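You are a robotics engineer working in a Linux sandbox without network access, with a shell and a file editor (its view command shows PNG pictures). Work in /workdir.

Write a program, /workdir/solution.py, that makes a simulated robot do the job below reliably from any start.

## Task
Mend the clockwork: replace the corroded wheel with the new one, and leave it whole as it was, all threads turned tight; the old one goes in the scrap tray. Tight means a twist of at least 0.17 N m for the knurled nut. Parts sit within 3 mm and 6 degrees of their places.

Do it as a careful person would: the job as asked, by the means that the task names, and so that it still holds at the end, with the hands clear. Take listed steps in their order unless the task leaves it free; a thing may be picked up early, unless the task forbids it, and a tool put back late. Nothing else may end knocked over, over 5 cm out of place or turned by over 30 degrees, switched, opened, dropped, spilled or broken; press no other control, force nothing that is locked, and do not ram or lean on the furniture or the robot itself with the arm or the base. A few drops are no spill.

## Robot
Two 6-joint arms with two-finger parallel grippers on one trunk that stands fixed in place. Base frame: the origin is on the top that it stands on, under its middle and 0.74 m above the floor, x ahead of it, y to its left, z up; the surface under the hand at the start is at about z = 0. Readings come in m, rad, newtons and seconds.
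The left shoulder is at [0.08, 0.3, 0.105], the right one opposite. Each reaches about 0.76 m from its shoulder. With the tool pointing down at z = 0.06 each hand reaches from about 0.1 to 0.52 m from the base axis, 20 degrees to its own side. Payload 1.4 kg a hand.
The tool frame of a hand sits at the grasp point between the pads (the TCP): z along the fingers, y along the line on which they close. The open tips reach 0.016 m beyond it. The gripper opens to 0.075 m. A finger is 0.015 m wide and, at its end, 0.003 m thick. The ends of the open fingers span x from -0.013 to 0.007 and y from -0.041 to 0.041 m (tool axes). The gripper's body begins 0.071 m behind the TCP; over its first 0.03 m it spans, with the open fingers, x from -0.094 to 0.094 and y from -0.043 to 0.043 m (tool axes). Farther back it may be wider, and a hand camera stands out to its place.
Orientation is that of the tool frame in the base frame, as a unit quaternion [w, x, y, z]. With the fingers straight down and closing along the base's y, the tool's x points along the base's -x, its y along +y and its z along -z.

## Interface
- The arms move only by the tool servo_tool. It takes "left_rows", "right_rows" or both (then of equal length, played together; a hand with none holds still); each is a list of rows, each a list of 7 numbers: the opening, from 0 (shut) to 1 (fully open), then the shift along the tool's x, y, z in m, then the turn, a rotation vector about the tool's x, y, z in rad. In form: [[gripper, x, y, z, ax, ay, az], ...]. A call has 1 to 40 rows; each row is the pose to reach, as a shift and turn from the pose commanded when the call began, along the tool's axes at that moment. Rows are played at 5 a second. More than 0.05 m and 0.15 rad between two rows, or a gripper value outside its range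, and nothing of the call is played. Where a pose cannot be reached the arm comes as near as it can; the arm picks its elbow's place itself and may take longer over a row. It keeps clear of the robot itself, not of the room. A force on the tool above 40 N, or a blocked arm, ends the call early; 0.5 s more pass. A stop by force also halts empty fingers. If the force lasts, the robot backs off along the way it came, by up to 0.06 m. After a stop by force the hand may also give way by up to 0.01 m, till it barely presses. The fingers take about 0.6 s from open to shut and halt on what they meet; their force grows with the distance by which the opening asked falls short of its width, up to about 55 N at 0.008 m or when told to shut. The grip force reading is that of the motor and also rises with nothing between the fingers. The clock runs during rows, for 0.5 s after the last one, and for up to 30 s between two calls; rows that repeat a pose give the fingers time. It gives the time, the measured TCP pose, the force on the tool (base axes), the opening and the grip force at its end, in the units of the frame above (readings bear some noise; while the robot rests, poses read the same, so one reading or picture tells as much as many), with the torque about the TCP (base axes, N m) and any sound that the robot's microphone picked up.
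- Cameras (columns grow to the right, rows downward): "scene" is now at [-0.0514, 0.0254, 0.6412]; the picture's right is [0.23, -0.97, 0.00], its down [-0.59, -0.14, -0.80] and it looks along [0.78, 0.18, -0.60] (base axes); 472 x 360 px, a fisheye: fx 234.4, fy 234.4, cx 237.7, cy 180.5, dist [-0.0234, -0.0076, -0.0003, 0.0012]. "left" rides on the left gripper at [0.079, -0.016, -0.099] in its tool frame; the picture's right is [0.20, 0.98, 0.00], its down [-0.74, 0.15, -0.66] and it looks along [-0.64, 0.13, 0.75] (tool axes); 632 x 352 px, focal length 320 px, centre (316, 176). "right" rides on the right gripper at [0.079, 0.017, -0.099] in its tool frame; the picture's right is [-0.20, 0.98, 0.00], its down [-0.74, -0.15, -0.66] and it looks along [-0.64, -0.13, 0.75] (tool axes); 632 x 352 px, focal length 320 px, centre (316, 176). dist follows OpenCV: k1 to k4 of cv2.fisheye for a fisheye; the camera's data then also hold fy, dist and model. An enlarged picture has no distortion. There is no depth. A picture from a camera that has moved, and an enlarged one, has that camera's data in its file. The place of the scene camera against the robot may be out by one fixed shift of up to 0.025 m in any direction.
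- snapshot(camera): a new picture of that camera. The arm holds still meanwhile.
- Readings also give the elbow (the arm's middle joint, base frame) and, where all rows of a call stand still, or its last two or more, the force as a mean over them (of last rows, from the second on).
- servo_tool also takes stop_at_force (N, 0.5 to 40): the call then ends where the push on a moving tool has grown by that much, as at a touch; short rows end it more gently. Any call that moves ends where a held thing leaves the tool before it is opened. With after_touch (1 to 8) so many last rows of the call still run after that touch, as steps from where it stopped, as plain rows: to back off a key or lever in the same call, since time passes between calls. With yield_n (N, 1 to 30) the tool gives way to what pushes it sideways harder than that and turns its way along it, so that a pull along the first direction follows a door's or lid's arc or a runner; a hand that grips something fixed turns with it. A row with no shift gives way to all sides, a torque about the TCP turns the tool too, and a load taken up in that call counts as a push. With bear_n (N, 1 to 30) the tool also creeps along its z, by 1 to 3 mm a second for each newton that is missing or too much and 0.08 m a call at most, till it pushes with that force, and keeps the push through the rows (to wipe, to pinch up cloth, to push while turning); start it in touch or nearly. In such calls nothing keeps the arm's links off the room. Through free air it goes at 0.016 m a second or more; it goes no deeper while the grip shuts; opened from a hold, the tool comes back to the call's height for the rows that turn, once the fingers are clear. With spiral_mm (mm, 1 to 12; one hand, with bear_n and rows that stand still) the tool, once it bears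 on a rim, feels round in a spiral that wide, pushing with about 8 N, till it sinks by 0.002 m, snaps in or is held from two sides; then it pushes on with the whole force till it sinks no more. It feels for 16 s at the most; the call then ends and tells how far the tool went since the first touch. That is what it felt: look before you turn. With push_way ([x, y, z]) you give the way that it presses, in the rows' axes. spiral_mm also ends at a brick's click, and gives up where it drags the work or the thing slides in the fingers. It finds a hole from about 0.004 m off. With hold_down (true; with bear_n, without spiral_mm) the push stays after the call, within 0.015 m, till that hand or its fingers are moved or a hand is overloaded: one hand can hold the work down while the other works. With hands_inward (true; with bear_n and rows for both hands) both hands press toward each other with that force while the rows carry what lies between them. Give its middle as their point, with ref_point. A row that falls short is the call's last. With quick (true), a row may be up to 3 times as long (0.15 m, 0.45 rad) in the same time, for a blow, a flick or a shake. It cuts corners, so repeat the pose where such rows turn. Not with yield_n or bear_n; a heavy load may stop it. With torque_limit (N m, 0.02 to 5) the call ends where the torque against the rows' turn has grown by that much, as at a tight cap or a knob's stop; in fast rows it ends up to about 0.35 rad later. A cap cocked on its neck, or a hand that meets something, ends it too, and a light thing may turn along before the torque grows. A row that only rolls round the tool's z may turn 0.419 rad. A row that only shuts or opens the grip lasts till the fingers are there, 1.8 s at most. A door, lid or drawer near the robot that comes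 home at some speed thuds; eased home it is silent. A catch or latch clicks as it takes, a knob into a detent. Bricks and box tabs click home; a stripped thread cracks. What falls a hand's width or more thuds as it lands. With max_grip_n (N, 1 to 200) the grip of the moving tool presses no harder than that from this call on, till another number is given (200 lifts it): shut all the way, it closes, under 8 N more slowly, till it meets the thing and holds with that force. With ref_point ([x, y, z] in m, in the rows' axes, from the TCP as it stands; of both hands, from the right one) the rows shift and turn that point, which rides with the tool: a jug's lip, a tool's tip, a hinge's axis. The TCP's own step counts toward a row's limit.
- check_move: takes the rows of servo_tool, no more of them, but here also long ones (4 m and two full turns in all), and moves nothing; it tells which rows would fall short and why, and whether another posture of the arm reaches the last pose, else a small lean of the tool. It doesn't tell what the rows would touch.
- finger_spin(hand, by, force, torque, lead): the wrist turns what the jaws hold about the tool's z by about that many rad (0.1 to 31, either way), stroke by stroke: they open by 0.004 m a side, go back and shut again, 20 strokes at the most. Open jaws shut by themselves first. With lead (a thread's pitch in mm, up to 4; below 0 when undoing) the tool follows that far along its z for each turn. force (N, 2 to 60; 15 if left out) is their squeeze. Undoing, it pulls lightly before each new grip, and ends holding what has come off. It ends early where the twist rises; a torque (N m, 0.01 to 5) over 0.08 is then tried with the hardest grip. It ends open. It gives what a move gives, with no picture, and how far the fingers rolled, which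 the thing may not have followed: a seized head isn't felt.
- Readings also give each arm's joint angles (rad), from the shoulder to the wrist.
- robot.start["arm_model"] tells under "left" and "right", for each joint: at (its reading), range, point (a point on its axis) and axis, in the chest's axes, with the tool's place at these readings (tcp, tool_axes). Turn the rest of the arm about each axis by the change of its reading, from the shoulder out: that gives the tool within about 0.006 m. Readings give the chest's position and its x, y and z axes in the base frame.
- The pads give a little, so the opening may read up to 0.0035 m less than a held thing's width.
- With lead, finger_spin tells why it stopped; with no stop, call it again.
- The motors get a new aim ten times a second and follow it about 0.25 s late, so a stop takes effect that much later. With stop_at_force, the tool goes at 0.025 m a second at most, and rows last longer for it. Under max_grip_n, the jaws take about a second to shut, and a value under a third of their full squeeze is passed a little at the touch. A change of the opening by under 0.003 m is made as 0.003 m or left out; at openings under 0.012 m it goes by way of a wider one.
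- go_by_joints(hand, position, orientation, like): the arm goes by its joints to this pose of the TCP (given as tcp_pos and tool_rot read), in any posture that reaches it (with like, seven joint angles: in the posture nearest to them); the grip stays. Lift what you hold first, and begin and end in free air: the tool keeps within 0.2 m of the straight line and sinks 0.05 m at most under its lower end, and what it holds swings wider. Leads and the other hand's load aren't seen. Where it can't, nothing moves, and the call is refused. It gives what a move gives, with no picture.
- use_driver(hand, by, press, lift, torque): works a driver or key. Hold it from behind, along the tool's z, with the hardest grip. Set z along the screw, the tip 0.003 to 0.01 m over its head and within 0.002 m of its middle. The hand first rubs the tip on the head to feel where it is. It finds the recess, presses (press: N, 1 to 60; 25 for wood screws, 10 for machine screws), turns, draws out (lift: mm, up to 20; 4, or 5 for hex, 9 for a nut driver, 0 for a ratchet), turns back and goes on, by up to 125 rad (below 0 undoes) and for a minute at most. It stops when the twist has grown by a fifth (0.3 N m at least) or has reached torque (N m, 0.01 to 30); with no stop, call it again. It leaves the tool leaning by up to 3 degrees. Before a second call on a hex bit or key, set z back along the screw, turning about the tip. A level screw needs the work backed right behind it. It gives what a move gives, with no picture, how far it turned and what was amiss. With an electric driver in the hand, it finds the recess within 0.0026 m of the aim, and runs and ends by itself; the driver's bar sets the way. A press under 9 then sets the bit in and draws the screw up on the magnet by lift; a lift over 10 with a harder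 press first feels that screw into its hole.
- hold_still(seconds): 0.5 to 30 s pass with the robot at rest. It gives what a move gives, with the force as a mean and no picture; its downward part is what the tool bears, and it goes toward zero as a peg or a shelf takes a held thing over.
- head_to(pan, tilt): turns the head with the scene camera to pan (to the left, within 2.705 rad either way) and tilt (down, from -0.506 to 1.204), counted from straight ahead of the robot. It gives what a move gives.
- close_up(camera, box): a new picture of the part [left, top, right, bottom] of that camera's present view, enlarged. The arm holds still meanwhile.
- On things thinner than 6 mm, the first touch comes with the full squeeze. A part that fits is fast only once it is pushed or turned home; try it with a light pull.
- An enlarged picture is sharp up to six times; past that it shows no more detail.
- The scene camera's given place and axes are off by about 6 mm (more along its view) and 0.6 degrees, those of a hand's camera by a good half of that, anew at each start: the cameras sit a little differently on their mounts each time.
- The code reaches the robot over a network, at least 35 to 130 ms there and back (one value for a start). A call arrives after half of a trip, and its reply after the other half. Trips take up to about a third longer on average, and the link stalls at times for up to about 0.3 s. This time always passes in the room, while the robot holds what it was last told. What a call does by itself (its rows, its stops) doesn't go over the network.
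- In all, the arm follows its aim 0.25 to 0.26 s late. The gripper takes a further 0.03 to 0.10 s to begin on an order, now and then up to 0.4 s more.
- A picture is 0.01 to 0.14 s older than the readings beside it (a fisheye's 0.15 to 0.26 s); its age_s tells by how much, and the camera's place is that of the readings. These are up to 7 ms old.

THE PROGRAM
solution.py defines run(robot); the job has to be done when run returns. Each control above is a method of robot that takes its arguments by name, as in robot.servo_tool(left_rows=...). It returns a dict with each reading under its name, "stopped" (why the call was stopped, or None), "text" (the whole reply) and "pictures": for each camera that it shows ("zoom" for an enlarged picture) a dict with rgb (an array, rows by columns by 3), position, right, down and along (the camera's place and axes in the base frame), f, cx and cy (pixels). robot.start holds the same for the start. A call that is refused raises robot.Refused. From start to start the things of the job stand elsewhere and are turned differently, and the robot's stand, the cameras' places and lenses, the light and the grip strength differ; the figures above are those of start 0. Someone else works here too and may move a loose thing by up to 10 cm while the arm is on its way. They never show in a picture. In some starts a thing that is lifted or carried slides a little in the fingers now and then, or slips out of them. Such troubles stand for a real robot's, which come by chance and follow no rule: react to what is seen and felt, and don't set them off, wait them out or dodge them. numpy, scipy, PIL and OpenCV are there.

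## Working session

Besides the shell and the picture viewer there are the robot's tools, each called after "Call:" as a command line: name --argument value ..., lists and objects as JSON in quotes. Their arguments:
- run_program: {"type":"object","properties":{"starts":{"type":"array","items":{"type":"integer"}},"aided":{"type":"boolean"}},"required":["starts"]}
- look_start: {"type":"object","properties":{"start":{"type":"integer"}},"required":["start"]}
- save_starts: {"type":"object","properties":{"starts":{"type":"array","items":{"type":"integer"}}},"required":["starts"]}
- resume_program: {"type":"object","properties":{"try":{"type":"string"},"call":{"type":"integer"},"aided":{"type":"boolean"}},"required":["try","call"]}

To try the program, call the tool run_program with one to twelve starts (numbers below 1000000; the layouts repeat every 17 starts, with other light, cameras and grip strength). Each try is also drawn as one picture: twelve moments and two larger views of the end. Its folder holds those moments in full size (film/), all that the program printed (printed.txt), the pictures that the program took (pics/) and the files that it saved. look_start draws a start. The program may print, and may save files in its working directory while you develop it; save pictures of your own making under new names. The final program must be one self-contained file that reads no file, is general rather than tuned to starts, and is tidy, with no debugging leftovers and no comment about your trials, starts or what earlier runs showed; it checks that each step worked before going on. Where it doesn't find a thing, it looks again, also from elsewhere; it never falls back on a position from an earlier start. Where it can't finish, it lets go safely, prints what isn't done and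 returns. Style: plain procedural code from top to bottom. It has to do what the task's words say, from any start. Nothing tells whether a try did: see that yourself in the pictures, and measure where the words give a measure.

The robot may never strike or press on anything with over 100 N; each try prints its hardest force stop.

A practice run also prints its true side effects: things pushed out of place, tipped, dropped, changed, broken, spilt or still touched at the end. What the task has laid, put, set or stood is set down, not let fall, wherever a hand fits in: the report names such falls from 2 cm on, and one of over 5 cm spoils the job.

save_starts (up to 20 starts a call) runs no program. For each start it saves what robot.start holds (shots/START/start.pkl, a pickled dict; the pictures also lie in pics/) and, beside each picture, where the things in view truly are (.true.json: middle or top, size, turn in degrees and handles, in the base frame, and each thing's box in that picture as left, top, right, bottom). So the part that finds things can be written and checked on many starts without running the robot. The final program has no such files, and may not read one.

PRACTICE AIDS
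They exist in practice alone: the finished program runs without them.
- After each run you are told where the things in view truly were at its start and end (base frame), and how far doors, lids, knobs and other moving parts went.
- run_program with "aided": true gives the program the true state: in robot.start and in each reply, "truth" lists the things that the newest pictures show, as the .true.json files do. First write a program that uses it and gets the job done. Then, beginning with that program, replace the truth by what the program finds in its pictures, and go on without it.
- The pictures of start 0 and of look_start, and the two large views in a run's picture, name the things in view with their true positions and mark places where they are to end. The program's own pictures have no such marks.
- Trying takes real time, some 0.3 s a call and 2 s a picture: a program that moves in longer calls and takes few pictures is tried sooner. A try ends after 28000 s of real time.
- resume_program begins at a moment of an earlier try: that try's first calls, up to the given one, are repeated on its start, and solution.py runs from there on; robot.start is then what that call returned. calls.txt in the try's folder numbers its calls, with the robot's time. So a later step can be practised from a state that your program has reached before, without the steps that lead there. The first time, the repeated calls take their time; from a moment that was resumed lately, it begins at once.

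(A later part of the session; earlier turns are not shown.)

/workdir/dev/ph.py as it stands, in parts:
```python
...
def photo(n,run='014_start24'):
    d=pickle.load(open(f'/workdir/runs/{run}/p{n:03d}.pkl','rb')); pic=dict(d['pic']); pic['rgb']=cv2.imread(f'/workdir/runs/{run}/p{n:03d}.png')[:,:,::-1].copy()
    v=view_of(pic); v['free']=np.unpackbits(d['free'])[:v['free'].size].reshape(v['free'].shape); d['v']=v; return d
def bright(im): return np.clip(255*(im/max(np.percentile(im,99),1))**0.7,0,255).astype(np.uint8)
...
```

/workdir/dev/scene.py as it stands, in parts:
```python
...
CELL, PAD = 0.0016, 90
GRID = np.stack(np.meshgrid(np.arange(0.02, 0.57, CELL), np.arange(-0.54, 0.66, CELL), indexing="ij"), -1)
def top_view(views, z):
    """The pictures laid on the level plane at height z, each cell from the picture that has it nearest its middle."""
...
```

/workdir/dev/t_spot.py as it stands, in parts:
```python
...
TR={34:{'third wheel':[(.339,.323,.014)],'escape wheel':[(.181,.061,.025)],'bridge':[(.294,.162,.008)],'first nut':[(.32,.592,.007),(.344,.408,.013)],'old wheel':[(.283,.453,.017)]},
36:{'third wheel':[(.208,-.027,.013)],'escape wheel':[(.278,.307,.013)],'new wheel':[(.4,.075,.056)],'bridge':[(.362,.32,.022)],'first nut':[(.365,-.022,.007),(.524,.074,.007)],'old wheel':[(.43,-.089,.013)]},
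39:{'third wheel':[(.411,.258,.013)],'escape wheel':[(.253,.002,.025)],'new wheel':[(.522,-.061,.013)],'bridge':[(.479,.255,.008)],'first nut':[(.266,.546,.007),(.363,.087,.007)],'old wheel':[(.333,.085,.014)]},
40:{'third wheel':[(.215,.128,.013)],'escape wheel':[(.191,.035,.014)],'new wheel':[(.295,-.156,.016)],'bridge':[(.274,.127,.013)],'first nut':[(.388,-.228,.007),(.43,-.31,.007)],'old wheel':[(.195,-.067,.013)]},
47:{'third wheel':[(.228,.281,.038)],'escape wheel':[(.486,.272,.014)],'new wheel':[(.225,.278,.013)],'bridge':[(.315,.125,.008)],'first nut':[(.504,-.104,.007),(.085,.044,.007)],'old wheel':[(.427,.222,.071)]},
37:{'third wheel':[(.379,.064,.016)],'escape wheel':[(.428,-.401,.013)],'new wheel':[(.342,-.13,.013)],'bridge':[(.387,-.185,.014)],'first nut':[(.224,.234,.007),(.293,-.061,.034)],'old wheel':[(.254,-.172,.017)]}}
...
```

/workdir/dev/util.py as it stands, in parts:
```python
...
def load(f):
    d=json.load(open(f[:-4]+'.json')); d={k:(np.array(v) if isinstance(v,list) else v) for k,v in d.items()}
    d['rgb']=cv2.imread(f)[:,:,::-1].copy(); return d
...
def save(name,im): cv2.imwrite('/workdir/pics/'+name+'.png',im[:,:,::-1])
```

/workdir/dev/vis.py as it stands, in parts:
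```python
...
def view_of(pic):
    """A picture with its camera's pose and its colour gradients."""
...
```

```bash
cd /workdir/dev; cat job.py
```

```text
# ---------------------------------------------------------------- going about

def rise(robot, hand):
    W = true_tool(hand)
    if W[2, 3] < TRAVEL_Z - 0.006:
        move(robot, hand, need(overhead(hand, W, margin=0.0), "no way up"))


def rest(robot, hand):
    """Fold an arm out to its side."""
    if not ARM[hand]["resting"]:
        rise(robot, hand)
        way = 1.4 * ARM[hand]["side"]
        x, y = ARM[hand]["point"][0][:2] + 0.19 * np.array([np.cos(way), np.sin(way)])
        swing(robot, hand, pointing((x, y, 0.155), way))
        ARM[hand]["resting"] = True


def travel(robot, hand, W, width=None, z=TRAVEL_Z):
    """Bring the tool over the pose W, with the other arm out of the way."""
    rest(robot, "right" if hand == "left" else "left")
    rise(robot, hand)
    ARM[hand]["resting"] = False
    swing(robot, hand, need(overhead(hand, W, z, 0.02), "out of reach"), width)


def lag(hand):
    """How far the tool is from where it was sent, which tells how hard it presses."""
    return (ARM[hand]["read"] - ARM[hand]["aim"])[:3, 3]


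def nudge(robot, hand, shift, turn=(0, 0, 0), about=(0, 0, 0), **options):
    """Send the tool on from where it was last sent, by a shift and a turn about a point."""
    D = frame(np.add(about, shift), rot(turn)) @ frame(np.negative(about))
    return move(robot, hand, D @ true_tool(hand, ARM[hand]["aim"]), **options)


def trim(robot, hand, W):
    """Make up for what the soft arm falls short of the pose W."""
    for _ in range(3):
        short = (W - true_tool(hand))[:3, 3]
        if not 0.001 < np.linalg.norm(short) < 0.008 or np.linalg.norm(lag(hand)) > 0.007:
            break
        nudge(robot, hand, 0.8 * short)


# ---------------------------------------------------------------- searching with the head

def head_zoom(robot, point, size):
    pic = WORLD["lens"]
    Q = apply(inv(WORLD["head"] @ view_of(pic)["pose"]), point)
    half = max(pic["f"] * size / 2 / np.linalg.norm(Q), 30)
    u = unit(Q[:2]) * np.arccos(unit(Q)[2]) * pic["f"] + (pic["cx"], pic["cy"])
    u = np.clip(u, half, np.array(pic["rgb"].shape[1::-1]) - half)
    box = [float(x) for x in (*(u - half), *(u + half))]
    view = view_of(robot.close_up(camera="scene", box=box)["pictures"]["zoom"])
    view["pose"] = WORLD["head"] @ view["pose"]
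    return view


def survey(robot):
    """With both arms out of the way, enlarged pictures of the whole table."""
    for hand in ARM:
        rest(robot, hand)
    robot.head_to(pan=0.0, tilt=0.95)
    WORLD["lens"] = robot.snapshot(camera="scene")["pictures"]["scene"]
    return [head_zoom(robot, (x, y, 0), 0.43) for x in (0.19, 0.39) for y in (-0.33, 0.03, 0.39)]


def find_stand(robot, views):
    """Find the stand, and from its size in the picture how high the head's camera truly is."""
    E = [oblong(0.0999, 0.0499, 0.0267, 16, 8), oblong(0.1101, 0.0598, 0.0215, 12, 6)]
    if "bridge" in WORLD["fitted"]:
        E += [oblong(0.0999, 0.0119, 0.085, 12, 1), ring(0.026, 0.098, n=20)]
    for x, y, yaw, _ in scan(views, np.vstack(E), np.arange(0, np.pi, 0.04), 3):
        view = head_zoom(robot, (x, y, 0.05), 0.27)
        S = flat(x, y, 0, yaw)
        ray = np.r_[unit(apply(inv(S), view["pose"][:3, 3])), 0, 0, 0]
        C = spread(0.005, (0.8, 0.8, 2.5)) + 0.018 ** 2 * np.outer(ray, ray)
        found = fit(view, movement_parts(), inv(view["pose"]) @ S, C, tries=24, turns=(0, np.pi))
        trace("head stand", "", view, found, movement_parts(), (), inv(view["pose"]) @ S)
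        if found["score"] > 0.45:
            S = view["pose"] @ found["pose"]
            WORLD.update(stand=flat(*S[:2, 3], 0, yaw_of(S)), head=raised(WORLD["head"], -S[2, 3]))
            for view in views:
                view["pose"] = raised(view["pose"], -S[2, 3])
            return True
    return False


def is_corroded(view, T):
    u = np.round(pixels(view, apply(T, ring(0.026, 0.011)[:, :3]))).astype(int)
    u = np.clip(u, 0, np.array(view["free"].shape[::-1]) - 1)
    r, g, _ = np.median(view["rgb"][u[:, 1], u[:, 0]], 0)
    return g > 1.15 * r


def find_part(robot, views, name):
    """Search the table for a part. Its pose, or None."""
    if name == "bridge":
        places = scan(views, SHAPE[name]["edges"][::2], np.arange(0, np.pi, 0.04), 3)
    else:
        places = scan(views, ring(SHAPE[name]["radius"] - 0.001, 0.011), [0], 8)
    best = (0.42, None)
    for x, y, yaw, _ in places:
        if any(np.hypot(x - P[0, 3], y - P[1, 3]) < 0.015 for other, P in WORLD["loose"].items() if other != "tray"):
            continue
        P = flat(x, y, 0, yaw)
        view = head_zoom(robot, (x, y, 0.01), field(name) or 0.26)
        ray = np.r_[unit(apply(inv(P), view["pose"][:3, 3])), 0, 0, 0]
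        C = spread(0.002, (6, 6, 4)) + 0.008 ** 2 * np.outer(ray, ray)
        found = fit_part(view, name, inv(view["pose"]) @ P, C, tries=12)
        P = view["pose"] @ found["pose"]
        if name == "new wheel" and is_corroded(view, found["pose"]):
            continue
        if found["score"] > best[0]:
            best = (found["score"], P)
        if best[0] > 0.6:
            break
    return best[1]


def search(robot, name=None):
    """Look over the table for the stand, the tray, the bare places and that part."""
    for _ in range(2):
        views = survey(robot)
        if not find_stand(robot, views):
            continue
        WORLD["bare"] = bare_table(views)
        tray = tray_in(views)
        if tray is not None:
            WORLD["loose"]["tray"] = tray
        if name is None:
            return
        WORLD["loose"].pop(name, None)
        P = find_part(robot, views, name)
        say("search", name, None if P is None else untwist(P), "stand", untwist(WORLD["stand"]), "tray", None if tray is None else tray[:2, 3])
        if P is not None:
            WORLD["loose"][name] = P
            return
    raise Mishap("it is nowhere to be seen")


# ---------------------------------------------------------------- taking and setting down

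def meet_stand(robot, hand):
    """Let a hand that has not seen the stand yet have a look at the whole of it."""
    if not ARM[hand]["known"]:
        S = WORLD["stand"]
        yaw = yaw_of(S) + np.pi / 2
        yaw += np.pi * (np.cos(yaw - bearing(hand, S[:3, 3])) < 0)
        out = from_base(hand, S[:3, 3])
        p = S[:2, 3] - 0.035 * np.array([np.cos(yaw), np.sin(yaw)]) - unit(out) * max(np.linalg.norm(out) - 0.4, 0)
        travel(robot, hand, pointing((*p, 0), yaw), None, 0.16)
        check_stand(robot, hand)


def check_stand(robot, hand, view=None):
    if not sight_stand(hand, view or look(robot, hand)):
        WORLD["in doubt"] = True
        raise Mishap("the stand is not where it was")


def opening(name):
    return SHAPE[name]["width"] + 0.014


def reach_fitted(robot, hand, name, W):
    """Bring the open fingers round a part of the movement."""
    meet_stand(robot, hand)
    travel(robot, hand, W, opening(name))
    check_stand(robot, hand)
    move(robot, hand, raised(W, 0.018))
    check_stand(robot, hand)
    move(robot, hand, W, 0.01)
    check_stand(robot, hand)
    trim(robot, hand, W)


def reach_loose(robot, hand, name, B):
    """Bring the open fingers round a loose part, looking at it again and again on the way down."""
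    P = WORLD["loose"].pop(name)
    W = need(tool_for(hand, name, P, B), "out of reach")
    travel(robot, hand, W, opening(name))
    for shift, tilt, height in ((0.012, 5, 0.045), (0.003, 3, 0.02), (0.002, 2, 0.0)):
        P = need(sight_part(robot, hand, name, P, shift, tilt), "it is not where it was")
        W = need(tool_for(hand, name, P, B, 0.02), "out of reach")
        move(robot, hand, raised(W, height), 0.02 if height else 0.01)
    seen = need(sight_part(robot, hand, name, P, 0.002, 2), "it is not where it was")
    trim(robot, hand, frame((seen - P)[:3, 3]) @ W)
    return seen


def lift(robot, hand, name, P):
    """Shut the fingers on the part at P and draw it off."""
    set_grip(robot, hand, 0)
    WORLD["fitted"].pop(name, None)
    WORLD["held"][hand] = name, inv(true_tool(hand)) @ P
    state(hand, "shut on " + name)
    nudge(robot, hand, (0, 0, clearance(name, P) + 0.003), step=0.01)
    sight_held(robot, hand)
    rise(robot, hand)


def take(robot, name, goals):
    """Pick a part up, with a hand that can also bring it to the goals if there is one."""
    P = WORLD["loose"][name] if name in WORLD["loose"] else WORLD["stand"] @ WORLD["fitted"][name]
    if name in NUTS and goals:
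        hand, lean, _, _ = need(nut_grip(name), "out of reach")
        grip = (hand, usual_hold(name, lean)) if tool_for(hand, name, P, usual_hold(name, lean), 0.09) is not None else None
    else:
        grip = choose_grip(name, [P] + goals)
    hand, B = need(grip or choose_grip(name, [P]), "out of reach")
    say("take", name, hand, untwist(B))
    if name in WORLD["fitted"]:
        reach_fitted(robot, hand, name, tool_for(hand, name, P, B))
    else:
        if np.linalg.norm(from_base(hand, WORLD["stand"][:3, 3])) < 0.5:
            meet_stand(robot, hand)
        P = reach_loose(robot, hand, name, B)
    lift(robot, hand, name, P)
    return hand


def let_go(robot, hand):
    """Ease the pressure, open the fingers and draw them up. Returns where the part was left."""
    name, B = WORLD["held"][hand]
    P = true_tool(hand) @ B
    nudge(robot, hand, 0.6 * lag(hand))
    set_grip(robot, hand, opening(name))
    del WORLD["held"][hand]
    nudge(robot, hand, (0, 0, 0.025), step=0.013)
    return P


def set_down(robot, hand, P):
    """Stand the held part at P on the table or in the tray."""
    name, B = WORLD["held"][hand]
    travel(robot, hand, need(tool_for(hand, name, P, B), "out of reach"))
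    sight_held(robot, hand)
    W = need(tool_for(hand, name, P, WORLD["held"][hand][1], 0.02), "out of reach")
    move(robot, hand, raised(W, 0.016))
    move(robot, hand, raised(W, -0.004), 0.007)
    for _ in range(6):
        state(hand, "down")
        if lag(hand)[2] > 0.005:
            break
        nudge(robot, hand, (0, 0, -0.003))
    need(lag(hand)[2] > 0.004, "nothing to stand it on")
    P = let_go(robot, hand)
    WORLD["loose"][name] = need(sight_part(robot, hand, name, P, 0.003, 3), "it is not where it was set down")
    say("set down", name, untwist(WORLD["loose"][name]))


def park(robot, hand):
    name, B = WORLD["held"][hand]
    set_down(robot, hand, need(free_place(hand, name, B, seat(name)[:3, 3]), "no room to set it down"))


def scrap(robot, hand):
    """Lay the held wheel in the scrap tray."""
    name, B = WORLD["held"][hand]
    tray = need(WORLD["loose"].get("tray"), "the tray is nowhere to be seen")
    way = bearing(hand, tray[:3, 3])
    beside = apply(flat(*tray[:3, 3], way), (-0.05, -0.13 * ARM[hand]["side"], 0))
    travel(robot, hand, pointing(beside, way), z=0.15)
    view = look(robot, hand)
    blank(view, apply(inv(ARM[hand]["mount"]) @ B, ring(0.032, 0.01)[:, :3]))
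    view["pose"] = camera_pose(hand, view)
    seen = tray_in([view])
    say("tray", tray[:2, 3], None if seen is None else seen[:2, 3]); cv2.imwrite("tray.jpg", top_view([view], 0.016)[::-1, ::-1, ::-1])
    if seen is None or np.linalg.norm((seen - tray)[:3, 3]) > 0.035:
        search(robot)
        raise Mishap("the tray is not where it was")
    set_down(robot, hand, seen)
    P = WORLD["loose"][name]
    need(np.linalg.norm((P - seen)[:2, 3]) < 0.025 and P[2, 2] > 0.98, "it does not lie flat in the tray")


# ---------------------------------------------------------------- fitting a part on its pins

def shrunk(v, by):
    return unit(v) * max(np.linalg.norm(v) - by, 0)


def misfit(hand, goal):
    """Where the held part is, the level shift and the turn that put it over the goal, and how far its holes are off."""
    name, B = WORLD["held"][hand]
    now = true_tool(hand) @ B
    shift = (goal - now)[:3, 3] * (1, 1, 0)
    turn = np.r_[shrunk(np.cross(now[:3, 2], (0, 0, 1))[:2], 0.012), yaw_of(inv(now) @ goal) * (name == "bridge")]
    return now[:3, 3], shift, turn, np.linalg.norm(shift) + 0.07 * abs(turn[2]) + 0.03 * np.linalg.norm(turn[:2])


def watch(robot, hand):
    view = sight_held(robot, hand)
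    check_stand(robot, hand, view if WORLD["held"][hand][0] == "bridge" else None)


def thread_on(robot, hand):
    """Lower the held part, steering by the pictures, till its pins have entered it."""
    name, B = WORLD["held"][hand]
    meet_stand(robot, hand)
    travel(robot, hand, need(tool_for(hand, name, seat(name), B), "out of reach"))
    watch(robot, hand)
    B, pin = WORLD["held"][hand][1], SHAPE[name]["pin"]
    W = need(tool_for(hand, name, seat(name), B, 0.02), "out of reach")
    goal = W @ B
    move(robot, hand, raised(W, pin + 0.011), 0.02)
    free, blocked, middle = lag(hand)[2], 0, goal
    for _ in range(30):
        watch(robot, hand)
        p, shift, turn, off = misfit(hand, goal)
        above = p[2] - goal[2, 3] - pin
        say("thread", name, "above %.1f off %.1f" % (above * 1e3, off * 1e3), (shift[:2] * 1e3).round(1), np.degrees(turn).round(1), "lag", (lag(hand) * 1e3).round(1))
        if above < -0.003:
            need(off < 0.003, "it went down beside its pin")
            return goal
        if above < 0.001 and lag(hand)[2] > free + 0.0045:
            blocked += 1
            drop = (0.0, 0.002, -0.012)[(blocked - 1) % 3]
            if drop < 0:
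                way = heading(W) + (0, np.pi, np.pi / 2, -np.pi / 2)[blocked // 3 % 4]
                goal = frame((0.0012 * np.cos(way), 0.0012 * np.sin(way), 0)) @ middle
        elif off < 0.0009:
            drop = np.clip(above - 0.002, 0.004, 0.006)
        else:
            drop = np.clip(above - 0.003, 0.0, 0.005)
        nudge(robot, hand, 0.8 * shift - (0, 0, drop), 0.8 * turn, p, step=0.003)
        for _ in range(4 if off > 0.0009 or above > drop else 0):
            p, shift, turn, off = misfit(hand, goal)
            if off > 0.0005 and np.linalg.norm(lag(hand)[:2]) < 0.007:
                nudge(robot, hand, shift, turn, p)
    raise Mishap("it does not go on")


def check_seated(robot, hand, name, P):
    WORLD["fitted"][name] = inv(WORLD["stand"]) @ P
    sight_stand(hand, look(robot, hand))
    del WORLD["fitted"][name]
    P = need(sight_part(robot, hand, name, P, 0.002, 2), "it is not where it was put")
    B = inv(WORLD["stand"]) @ P
    say("seated", name, ((B[:3, 3] - SEAT[name]) * 1e3).round(1), np.degrees(B[:2, 2]).round(1))
    if np.linalg.norm(B[:3, 3] - SEAT[name]) > 0.0025 or B[2, 2] < np.cos(0.09):
        WORLD["loose"][name] = P
        raise Mishap("it is not on its seat")
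    WORLD["fitted"][name] = flat(*SEAT[name], yaw_of(B))


def put_on(robot, hand):
    """Slide the held wheel or bridge down onto its seat."""
    name = WORLD["held"][hand][0]
    goal = thread_on(robot, hand)
    for _ in range(3):
        height = (true_tool(hand) @ WORLD["held"][hand][1] - goal)[2, 3]
        nudge(robot, hand, (0, 0, lag(hand)[2] - height - 0.006), step=0.004)
        watch(robot, hand)
        state(hand, "pressed")
        if (true_tool(hand) @ WORLD["held"][hand][1] - goal)[2, 3] < 0.0015:
            break
    check_seated(robot, hand, name, let_go(robot, hand))


# ---------------------------------------------------------------- the nuts

def arc(hand, name, lean, a, b, rise_a, rise_b, step):
    """Tool poses that turn a nut from the heading a to the heading b."""
    n = max(1, int(np.ceil(abs(b - a) / step)))
    poses = [nut_pose(name, a + (b - a) * t, lean, rise_a + (rise_b - rise_a) * t) for t in np.arange(1, n + 1) / n]
    return [forward(hand, need(joints_for(hand, W, -0.03), "out of reach"))[0] for W in poses]


def heading_now(hand, name):
    ahead = bearing(hand, seat(name)[:3, 3])
    return ahead + wrapped(heading(true_tool(hand, ARM[hand]["aim"])) - ahead)


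def stroke(robot, hand, name, lean, a, b, rise_a, rise_b, grip):
    """Open, go back to the heading a, shut to the width grip, and turn the nut to the heading b."""
    back = arc(hand, name, lean, heading_now(hand, name), a, rise_a, rise_a, 0.42)
    turn = arc(hand, name, lean, a, b, rise_a, rise_b, 0.42) if a != b else []
    grips = [0.035 / 0.075] * (len(back) + 2) + [grip / 0.075] * (len(turn) + 1)
    play(robot, hand, [ARM[hand]["aim"]] + back + back[-1:] * 2 + turn, grips, quick=True)


def nut_height(robot, hand, name, guess):
    """How far a nut on its stud stands above its seat."""
    WORLD["fitted"][name] = raised(frame(SEAT[name]), guess)
    check_stand(robot, hand)
    P = raised(seat(name), guess)
    view = look(robot, hand, apply(P, (0, 0, 0.01)), field(name) + 0.006)
    camera = camera_pose(hand, view)
    found = fit_part(view, name, inv(camera) @ P, spread(np.array([0.0006, 0.0006, 0.003]), 1))
    if found["score"] < 0.45:
        del WORLD["fitted"][name]
        raise Mishap("it is not on its stud")
    say("nut", ((camera @ found["pose"] - seat(name))[:3, 3] * 1e3).round(1))
    return (camera @ found["pose"] - seat(name))[2, 3]


def reach_nut(robot, name):
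    """Bring the open fingers round a nut on its stud. Returns the hand, its lean and the ends of its strokes."""
    hand, lean, a, b = need(nut_grip(name), "out of reach")
    P = WORLD["stand"] @ WORLD["fitted"][name]
    reach_fitted(robot, hand, name, need(tool_for(hand, name, P, usual_hold(name, lean)), "out of reach"))
    return hand, lean, a, b


def unscrew(robot, name):
    """Turn a nut off its stud and lift it away."""
    hand, lean, a, b = reach_nut(robot, name)
    height = nut_height(robot, hand, name, WORLD["fitted"][name][2, 3] - SEAT[name][2])
    for _ in range(30):
        up = min(height, THREAD)
        stroke(robot, hand, name, lean, a, b, up, up + 0.003, 0.0)
        height += PITCH * (b - a) / (2 * np.pi)
        state(hand, "height %.1f" % (height * 1e3))
        need(ARM[hand]["width"] > 0.02, "the fingers came off it")
        if height > THREAD + 0.0003:
            nudge(robot, hand, (0, 0, 0.006))
            state(hand, "pull")
            height = nut_height(robot, hand, name, THREAD + 0.003)
            if height > THREAD + 0.002:
                lift(robot, hand, name, raised(seat(name), height))
                return hand
            nudge(robot, hand, (0, 0, -0.008))
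    raise Mishap("it does not come off")


def twist_felt(hand):
    return -ARM[hand]["moment"] @ ARM[hand]["read"][:3, 2]


def tighten(robot, hand, name, lean, a, b, up):
    """Turn a nut slowly with the full grip till it is tight. False if the stroke ends before that."""
    stroke(robot, hand, name, lean, b, b, up, up, 0.0)
    reply = play(robot, hand, arc(hand, name, lean, b, a + 0.3, up, up, 0.12), torque_limit=0.13)
    way, firm = heading_now(hand, name), 0
    state(hand, "slow to %.2f of %.2f" % (way, a))
    while reply["stopped"] and way > a + 0.1:
        way -= 0.05 if twist_felt(hand) > 0.12 else 0.1
        play(robot, hand, arc(hand, name, lean, way, way, up, up, 1))
        say("torque %.2f lag %.3f" % (twist_felt(hand), rotvec((ARM[hand]["read"] @ inv(ARM[hand]["aim"]))[:3, :3])[2]))
        firm += twist_felt(hand) > 0.32
        if firm > 5 or firm > 1 and twist_felt(hand) > 0.42:
            return True
    return False


def screw_on(robot, hand):
    """Put the held nut on its stud and turn it tight."""
    name = WORLD["held"][hand][0]
    grip = need(nut_grip(name, [hand]), "out of reach")
    thread_on(robot, hand)
    nudge(robot, hand, (0, 0, min(lag(hand)[2] - 0.004, 0)))
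    nudge(robot, hand, 0.6 * lag(hand))
    set_grip(robot, hand, 0.035)
    del WORLD["held"][hand]
    WORLD["fitted"][name] = raised(frame(SEAT[name]), THREAD)
    turn_home(robot, name, *grip)


def turn_home(robot, name, hand, lean, a, b):
    """Run a nut down its stud with light strokes, then tighten it."""
    look_from, travel_down = heading_now(hand, name), PITCH * (b - a) / (2 * np.pi)
    height = WORLD["fitted"][name][2, 3] - SEAT[name][2]
    for _ in range(6):
        height = nut_height(robot, hand, name, height)
        sag = max(-lag(hand)[2], 0)
        for _ in range(int(min(height - 0.0008, 0.0045) / travel_down)):
            stroke(robot, hand, name, lean, b, a, height + sag - 0.001, height + sag - 0.0015 - travel_down, 0.0225)
            height -= travel_down
            state(hand, "fast")
        tight = height < 0.0016 and any(tighten(robot, hand, name, lean, a, b, sag) for _ in range(3))
        stroke(robot, hand, name, lean, look_from, look_from, height + sag, height + sag, 0.035)
        if tight:
            need(nut_height(robot, hand, name, 0.0) < 0.0015, "it binds before it is home")
            return
    raise Mishap("it does not get tight")


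# ---------------------------------------------------------------- the job

def holder(name):
    return next((hand for hand, (held, _) in WORLD["held"].items() if held == name), None)


def take_off(robot, name):
    if name in WORLD["loose"] and not on_stand(WORLD["loose"][name]):
        return
    hand = holder(name) or (unscrew(robot, name) if name in NUTS and name in WORLD["fitted"] else take(robot, name, []))
    park(robot, hand)


def throw_out(robot, name):
    scrap(robot, holder(name) or take(robot, name, [need(WORLD["loose"].get("tray"), "the tray is nowhere to be seen")]))


def put_back(robot, name):
    if holder(name):
        park(robot, holder(name))
    if name not in NUTS:
        put_on(robot, take(robot, name, [seat(name)]))
    elif name in WORLD["fitted"]:
        turn_home(robot, name, *reach_nut(robot, name))
    else:
        screw_on(robot, take(robot, name, [seat(name)]))


STEPS = ([(take_off, name) for name in (*NUTS, "bridge", "escape wheel", "third wheel")] + [(throw_out, "old wheel")]
         + [(put_back, name) for name in ("new wheel", "third wheel", "escape wheel", "bridge", *NUTS)])


def begin(robot):
    WORLD.update(stand=None, attempt=0, head=np.eye(4), loose={}, held={},
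                 fitted={name: frame(SEAT[name]) for name in SEAT if name != "new wheel"})
    set_up_arms(robot.start)
    for hand in ARM:
        calibrate_camera(hand, robot.start["pictures"][hand])
    search(robot, "new wheel")


def free_hands(robot):
    """Open fingers that carry nothing, lest they drag what they are shut on."""
    for hand, arm in ARM.items():
        if hand in WORLD["held"] and not gripping(hand):
            del WORLD["held"][hand]
        if hand not in WORLD["held"] and arm["grip"] < 0.35:
            set_grip(robot, hand, max(arm["width"] + 0.012, 0.028))


def persist(robot, step, name):
    """Do a step, and begin it anew from how things then are if it goes wrong."""
    for WORLD["attempt"] in range(6):
        try:
            free_hands(robot)
            lost = not (holder(name) or name in WORLD["fitted"] or name in WORLD["loose"])
            if WORLD.pop("in doubt", False) or lost:
                search(robot, name if lost else None)
            return step(robot, name)
        except (Mishap, robot.Refused) as mishap:
            print(f"{name}: {mishap}")
            say("MISHAP", name, mishap)
    raise Mishap(name)
```

```bash
cd /workdir/dev; cat e12.py e13.py; ls ../runs; ls ../runs/021_start34 | head -30 | tr '\n' ' '; ls ../runs/021_start34/pics | head -40 | tr '\n' ' '; grep -h "check_move" ../runs/020*/trace.txt | cut -c1-400 | head -8; grep -h -B3 "left the tool" ../runs/01[5-9]*/trace.txt | cut -c1-200
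```

```text
def photo(robot, hand, point, size, tag):
    view = look(robot, hand, point, size)
    DBG["p"] = DBG.get("p", 0) + 1
    cv2.imwrite("p%03d.png" % DBG["p"], view["rgb"][:, :, ::-1])
    pickle.dump({"tag": tag, "hand": hand, "pic": DBG["pic"], "free": np.packbits(view["free"]), "ARM": ARM, "WORLD": WORLD,
                 "camera": camera_pose(hand, view), "part": [true_tool(h) @ B for h, (n, B) in WORLD["held"].items()]}, open("p%03d.pkl" % DBG["p"], "wb"))


def rows_for(hand, poses, width):
    return [[float(width / 0.075), *map(float, untwist(inv(ARM[hand]["aim"]) @ reading_for(hand, W)))] for W in poses]


def main(robot):
    a, w = pickle.load(open("/workdir/runs/019_start34/ck_169_s6.pkl", "rb"))
    ARM.update(a); WORLD.update(w)
    for name in ("new wheel", "third wheel", "escape wheel", "first nut", "bridge"):
        say("=====", name)
        giver = take(robot, name, [])
        taker = "right" if giver == "left" else "left"
        s = ARM[giver]["side"]
        B = WORLD["held"][giver][1]
        Wg = pointing((0.22, 0.02 * s, 0.22), -s * np.pi / 2, np.pi / 2) @ flat(0, 0, 0, s * np.pi / 2 * (name != "bridge"))
        swing(robot, giver, Wg)
        sight_held(robot, giver)
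        P = true_tool(giver) @ WORLD["held"][giver][1]
        c = apply(P, (0, 0, 0.005))
        Wt = pointing(c - (0, 0.01 * s, 0), s * np.pi / 2, np.pi / 2)
        ARM[taker]["resting"] = False
        swing(robot, taker, Wt @ frame((0, 0, -0.07)), 0.07)
        photo(robot, taker, c, None, name)
        photo(robot, taker, c, 2.4 * SHAPE[name]["radius"] + 0.05, name)
        say("check", robot.check_move(**{taker + "_rows": rows_for(taker, [Wt @ frame((0, 0, z)) for z in (-0.03, -0.01, 0, 0.01, 0.02)], opening(name))})["text"])
        say("check", robot.check_move(**{taker + "_rows": rows_for(taker, [Wt @ frame((0, 0, z)) for z in (-0.03, -0.01, 0, 0.01, 0.02)], 0.012)})["text"])
        for dx in (0, -0.04):
            move(robot, taker, Wt @ frame((dx, 0, -0.035)))
            photo(robot, taker, c, None, name)
            photo(robot, taker, c, 2.4 * SHAPE[name]["radius"] + 0.03, name)
        move(robot, taker, Wt @ frame((0, 0, -0.07)))
        rest(robot, taker)
        swing(robot, giver, pointing((0.25, 0.15 * s, 0.15), -0.6 * s))
        park(robot, giver)


def shot(view, tag, **more):
    DBG["p"] = DBG.get("p", 0) + 1
    cv2.imwrite("p%03d.png" % DBG["p"], view["rgb"][:, :, ::-1])
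    pickle.dump({"tag": tag, "pic": DBG["pic"], "free": np.packbits(view["free"]), "ARM": ARM, "WORLD": WORLD, **more}, open("p%03d.pkl" % DBG["p"], "wb"))


def main(robot):
    begin(robot)
    rng = np.random.default_rng(int(WORLD["stand"][0, 3] * 1e6))
    order = [*NUTS, "bridge", "escape wheel", "third wheel", "old wheel", "new wheel"]
    for name in order:
        try:
            free_hands(robot)
            hand = unscrew(robot, name) if name in NUTS else take(robot, name, [])
            for _ in range(200):
                p = WORLD["stand"][:3, 3] + rng.normal(size=3) * (0.1, 0.14, 0)
                near = on_stand(frame(p)) or np.linalg.norm((p - WORLD["stand"][:3, 3])) < 0.14
                if p[0] > 0.15 and p[0] < 0.42 and (not near or name in ("third wheel", "old wheel", "new wheel") or name == "second nut" and rng.random() < 0.3):
                    W = pointing((p[0], p[1], 0.15), bearing(hand, p) + rng.uniform(-1, 1), rng.uniform(0, 1.4))
                    if joints_for(hand, W, 0.1) is not None: break
            swing(robot, hand, W)
            play(robot, hand, [ARM[hand]["aim"] @ twist(np.r_[0, 0, -0.003 * k, 0, 0, 0]) for k in range(3)], [1.0] * 3)
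            del WORLD["held"][hand]
            say("dropped", name, p)
            swing(robot, hand, pointing((*ARM[hand]["point"][0][:2] + 0.25 * unit(from_base(hand, p)), 0.15), bearing(hand, p)))
        except (Mishap, robot.Refused) as m:
            print(name, m)
            WORLD["held"].clear()
    for view in survey(robot):
        pass
    for x in (0.13, 0.29, 0.45):
        for y in np.arange(-0.44, 0.55, 0.16):
            if abs(y - WORLD["stand"][1, 3]) < 0.4:
                view = head_zoom(robot, (x, y, 0.02), 0.236)
                shot(view, "head", camera=view["pose"], point=np.array([x, y, 0.02]))
    robot.head_to(pan=0.0, tilt=0.95)
002_start7
003_start7
004_start7
005_start7
006_start7
007_start7
008_start7
009_start7
010_start7
011_start7
012_start17
012_start19
013_start22
013_start23
013_start24
013_start25
013_start26
013_start28
013_start29
013_start30
013_start32
013_start33
014_start24
015_start24
016_start34
016_start36
016_start47
017_start47
018_start47
019_start34
019_start35
019_start36
019_start37
019_start38
019_start39
019_start40
019_start47
020_start34
021_start34
021_start36
021_start37
021_start39
021_start40
021_start47
calls.txt film film.png log.pkl p001.pkl p001.png p002.pkl p002.png p003.pkl p003.png p004.pkl p004.png p005.pkl p005.png p006.pkl p006.png p007.pkl p007.png p008.pkl p008.png p009.pkl p009.png p010.pkl p010.png p011.pkl p011.png p012.pkl p012.png pics printed.txt 000_left.json 000_left.png 000_right.json 000_right.png 000_scene.json 000_scene.png 007_scene.json 007_scene.png 008_zoom.json 008_zoom.png 009_zoom.json 009_zoom.png 010_zoom.json 010_zoom.png 011_zoom.json 011_zoom.png 012_zoom.json 012_zoom.png 013_zoom.json 013_zoom.png 014_zoom.json 014_zoom.png 015_zoom.json 015_zoom.png 017_zoom.json 017_zoom.png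 019_left.json 019_left.png 022_left.json 022_left.png 024_left.json 024_left.png 026_left.json 026_left.png 028_left.json 028_left.png 029_zoom.json 029_zoom.png 051_left.json 051_left.png [19 267s] check_move every row is in reach
[20 267s] check_move every row is in reach
[56 308s] check_move every row is in reach
[57 308s] check_move every row is in reach
[94 349s] check_move every row is in reach
[95 349s] check_move every row is in reach
[134 389s] check_move every row is in reach
[135 389s] check_move every row is in reach
[75 184s] shut on second nut right stand-frame [ 88.5   3.2 116.6] lag [ 0.9 -1.3 -3.3] tilt [ 0.2 -0.6] q6 -1.89 F [ 0.4  0.  -0.8] M [-0.03 -0.04  0.01] w 0.0235
[77 186s] v016 second nut  s 0.84 n 57 d [1.3 0.1 2.2] [-0.1 -0.5 -0. ]
[79 189s] v017 second nut  s 0.70 n 57 d [0.4 0.  0.4] [ 0.2 -0.1  0. ]
[81 192s] STOPPED servo_tool stopped in row 1 (right hand): the held thing left the tool; the commanded pose is now the measured one
[81 192s] servo_tool stopped in row 1 (right hand): the held thing left the tool; the commanded pose is now the measured one
--
[447 495s] fast left stand-frame [-89.7  -1.2 103.3] lag [-0.6 -0.1 -1. ] tilt [-0.9  0. ] q6 -1.83 F [-2.1  0.5 -2.6] M [ 0.04 -0.14  0.05] w 0.0241
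[447 495s] MISHAP first nut out of reach
[447 495s] take first nut left [-0.002   0.      0.0195 -0.     -3.1416 -0.    ]
[448 496s] STOPPED servo_tool stopped in row 2 (left hand): the held thing left the tool; the commanded pose is now the measured one
[448 496s] servo_tool stopped in row 2 (left hand): the held thing left the tool; the commanded pose is now the measured one
--
[474 520s] fast left stand-frame [-90.2  -1.9 106.2] lag [-1.3  0.5  0.9] tilt [-0.1 -0.2] q6 -1.83 F [ 1.4  0.8 -0.4] M [ 0.07 -0.07  0.17] w 0.0239
[474 520s] MISHAP first nut out of reach
[474 520s] take first nut left [-0.002   0.      0.0195 -0.     -3.1416 -0.    ]
[475 521s] STOPPED servo_tool stopped in row 2 (left hand): the held thing left the tool; the commanded pose is now the measured one
[475 521s] servo_tool stopped in row 2 (left hand): the held thing left the tool; the commanded pose is now the measured one
--
[570 632s] fast left stand-frame [ 85.8   0.1 106. ] lag [-0.9  0.8  0.7] tilt [-0.5 -0.1] q6 -1.77 F [-4.  -1.4  0. ] M [-0.03 -0.12  0.07] w 0.0239
[570 632s] MISHAP second nut out of reach
[570 632s] take second nut left [-0.002   0.      0.0195 -0.     -3.1416 -0.    ]
[571 633s] STOPPED servo_tool stopped in row 2 (left hand): the held thing left the tool; the commanded pose is now the measured one
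[571 633s] servo_tool stopped in row 2 (left hand): the held thing left the tool; the commanded pose is now the measured one
--
[609 658s] v216 head stand  s 0.22 n 928 d [ -0.4 -10.7  -3.2] [-0.5 -0.1 -1.1]
[610 658s] v217 head stand  s 0.19 n 938 d [  1.7 -12.   -7.1] [ 0.  -0.8 -0.8]
[610 658s] MISHAP second nut it is nowhere to be seen
[611 667s] STOPPED servo_tool stopped in row 8 (left hand): the held thing left the tool; the commanded pose is now the measured one
[611 667s] servo_tool stopped in row 8 (left hand): the held thing left the tool; the commanded pose is now the measured one
--
[183 262s] v051 new wheel  s 0.84 n 205 d [-0.3 -0.2  0.1] [-0.1 -0.1  0.1]
[185 264s] shut on new wheel left stand-frame [ 154.6 -179.7   30.2] lag [-0.8  0.7  0.7] tilt [-0.2 -0. ] q6 -0.01 F [ 0.5 -1.   0.5] M [0.05 0.02 0.01] w 0.0125
[187 266s] v052 new wheel  s 0.86 n 173 d [0.5 0.7 0.2] [-0.  -0.2 -0.2]
[188 267s] STOPPED servo_tool stopped in row 3 (left hand): the held thing left the tool; the commanded pose is now the measured one
[188 267s] servo_tool heard: thud | stopped in row 3 (left hand): the held thing left the tool; the commanded pose is now the measured one
```

```bash
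cd /workdir/dev; cat util.py; cat > t_diff.py <<'E'
from ph import *
from t_spot import TR
def pics(s):
    out=[]
    for j in sorted(glob.glob(f'/workdir/runs/021_start{s}/pics/*zoom.json')):
        p=json.load(open(j)); 
        if p['position'][2]>0.5:
            p['rgb']=cv2.imread(j[:-5]+'.png')[:,:,::-1].copy(); out.append(p)
    return out
ims=[]
for s in TR:
    P=pics(s); f0=P[0]['f']
    k=[i for i in range(1,len(P)) if abs(P[i]['f']/f0-1)<0.06 and np.linalg.norm(np.array(P[i]['along'])-P[0]['along'])<0.04]
    head=photo(1,f'021_start{s}')['WORLD']['head']
    A,B=[[view_of(p) for p in P[i:i+6]] for i in (0,k[0])]
    for v in A+B: v['pose']=head@v['pose']
    a,b=top_view(A,0.008),top_view(B,0.008)
    d=np.log(b+np.float32(20))-np.log(a+np.float32(20)); d-=np.median(d,(0,1))
    d=np.linalg.norm(cv2.GaussianBlur(d,(0,0),1),axis=2)
    im=np.dstack([np.clip(d*500,0,255).astype(np.uint8)]*3).copy()
    for n in TR[s]:
        for p in TR[s][n]:
            i,j=(np.array(p[:2])-GRID[0,0])/CELL; cv2.circle(im,(int(j),int(i)),3,(255,0,0),-1)
    ims+= [np.hstack([bright(b)[::-1,::-1],im[::-1,::-1]])]
save('m',cv2.resize(np.vstack(ims[:4]),None,fx=.9,fy=.9,interpolation=cv2.INTER_AREA))
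E
python3 t_diff.py
```

```text
import json,cv2,numpy as np,pickle,glob
np.set_printoptions(precision=4,suppress=True,linewidth=150)
def load(f):
    d=json.load(open(f[:-4]+'.json')); d={k:(np.array(v) if isinstance(v,list) else v) for k,v in d.items()}
    d['rgb']=cv2.imread(f)[:,:,::-1].copy(); return d
def dots(im,u,col,sc=1):
    for p in u:
        if abs(p).max()<5000: cv2.circle(im,tuple(np.round(((p+0.5)*sc-0.5)*16).astype(int)),12,col,-1,cv2.LINE_AA,4)
def grid(I,cols):
    H=max(i.shape[0] for i in I);W=max(i.shape[1] for i in I)
    M=np.zeros((H*((len(I)+cols-1)//cols),W*cols,3),np.uint8)
    for k,i in enumerate(I): M[k//cols*H:k//cols*H+i.shape[0],k%cols*W:k%cols*W+i.shape[1]]=i
    return M
def save(name,im): cv2.imwrite('/workdir/pics/'+name+'.png',im[:,:,::-1])
```

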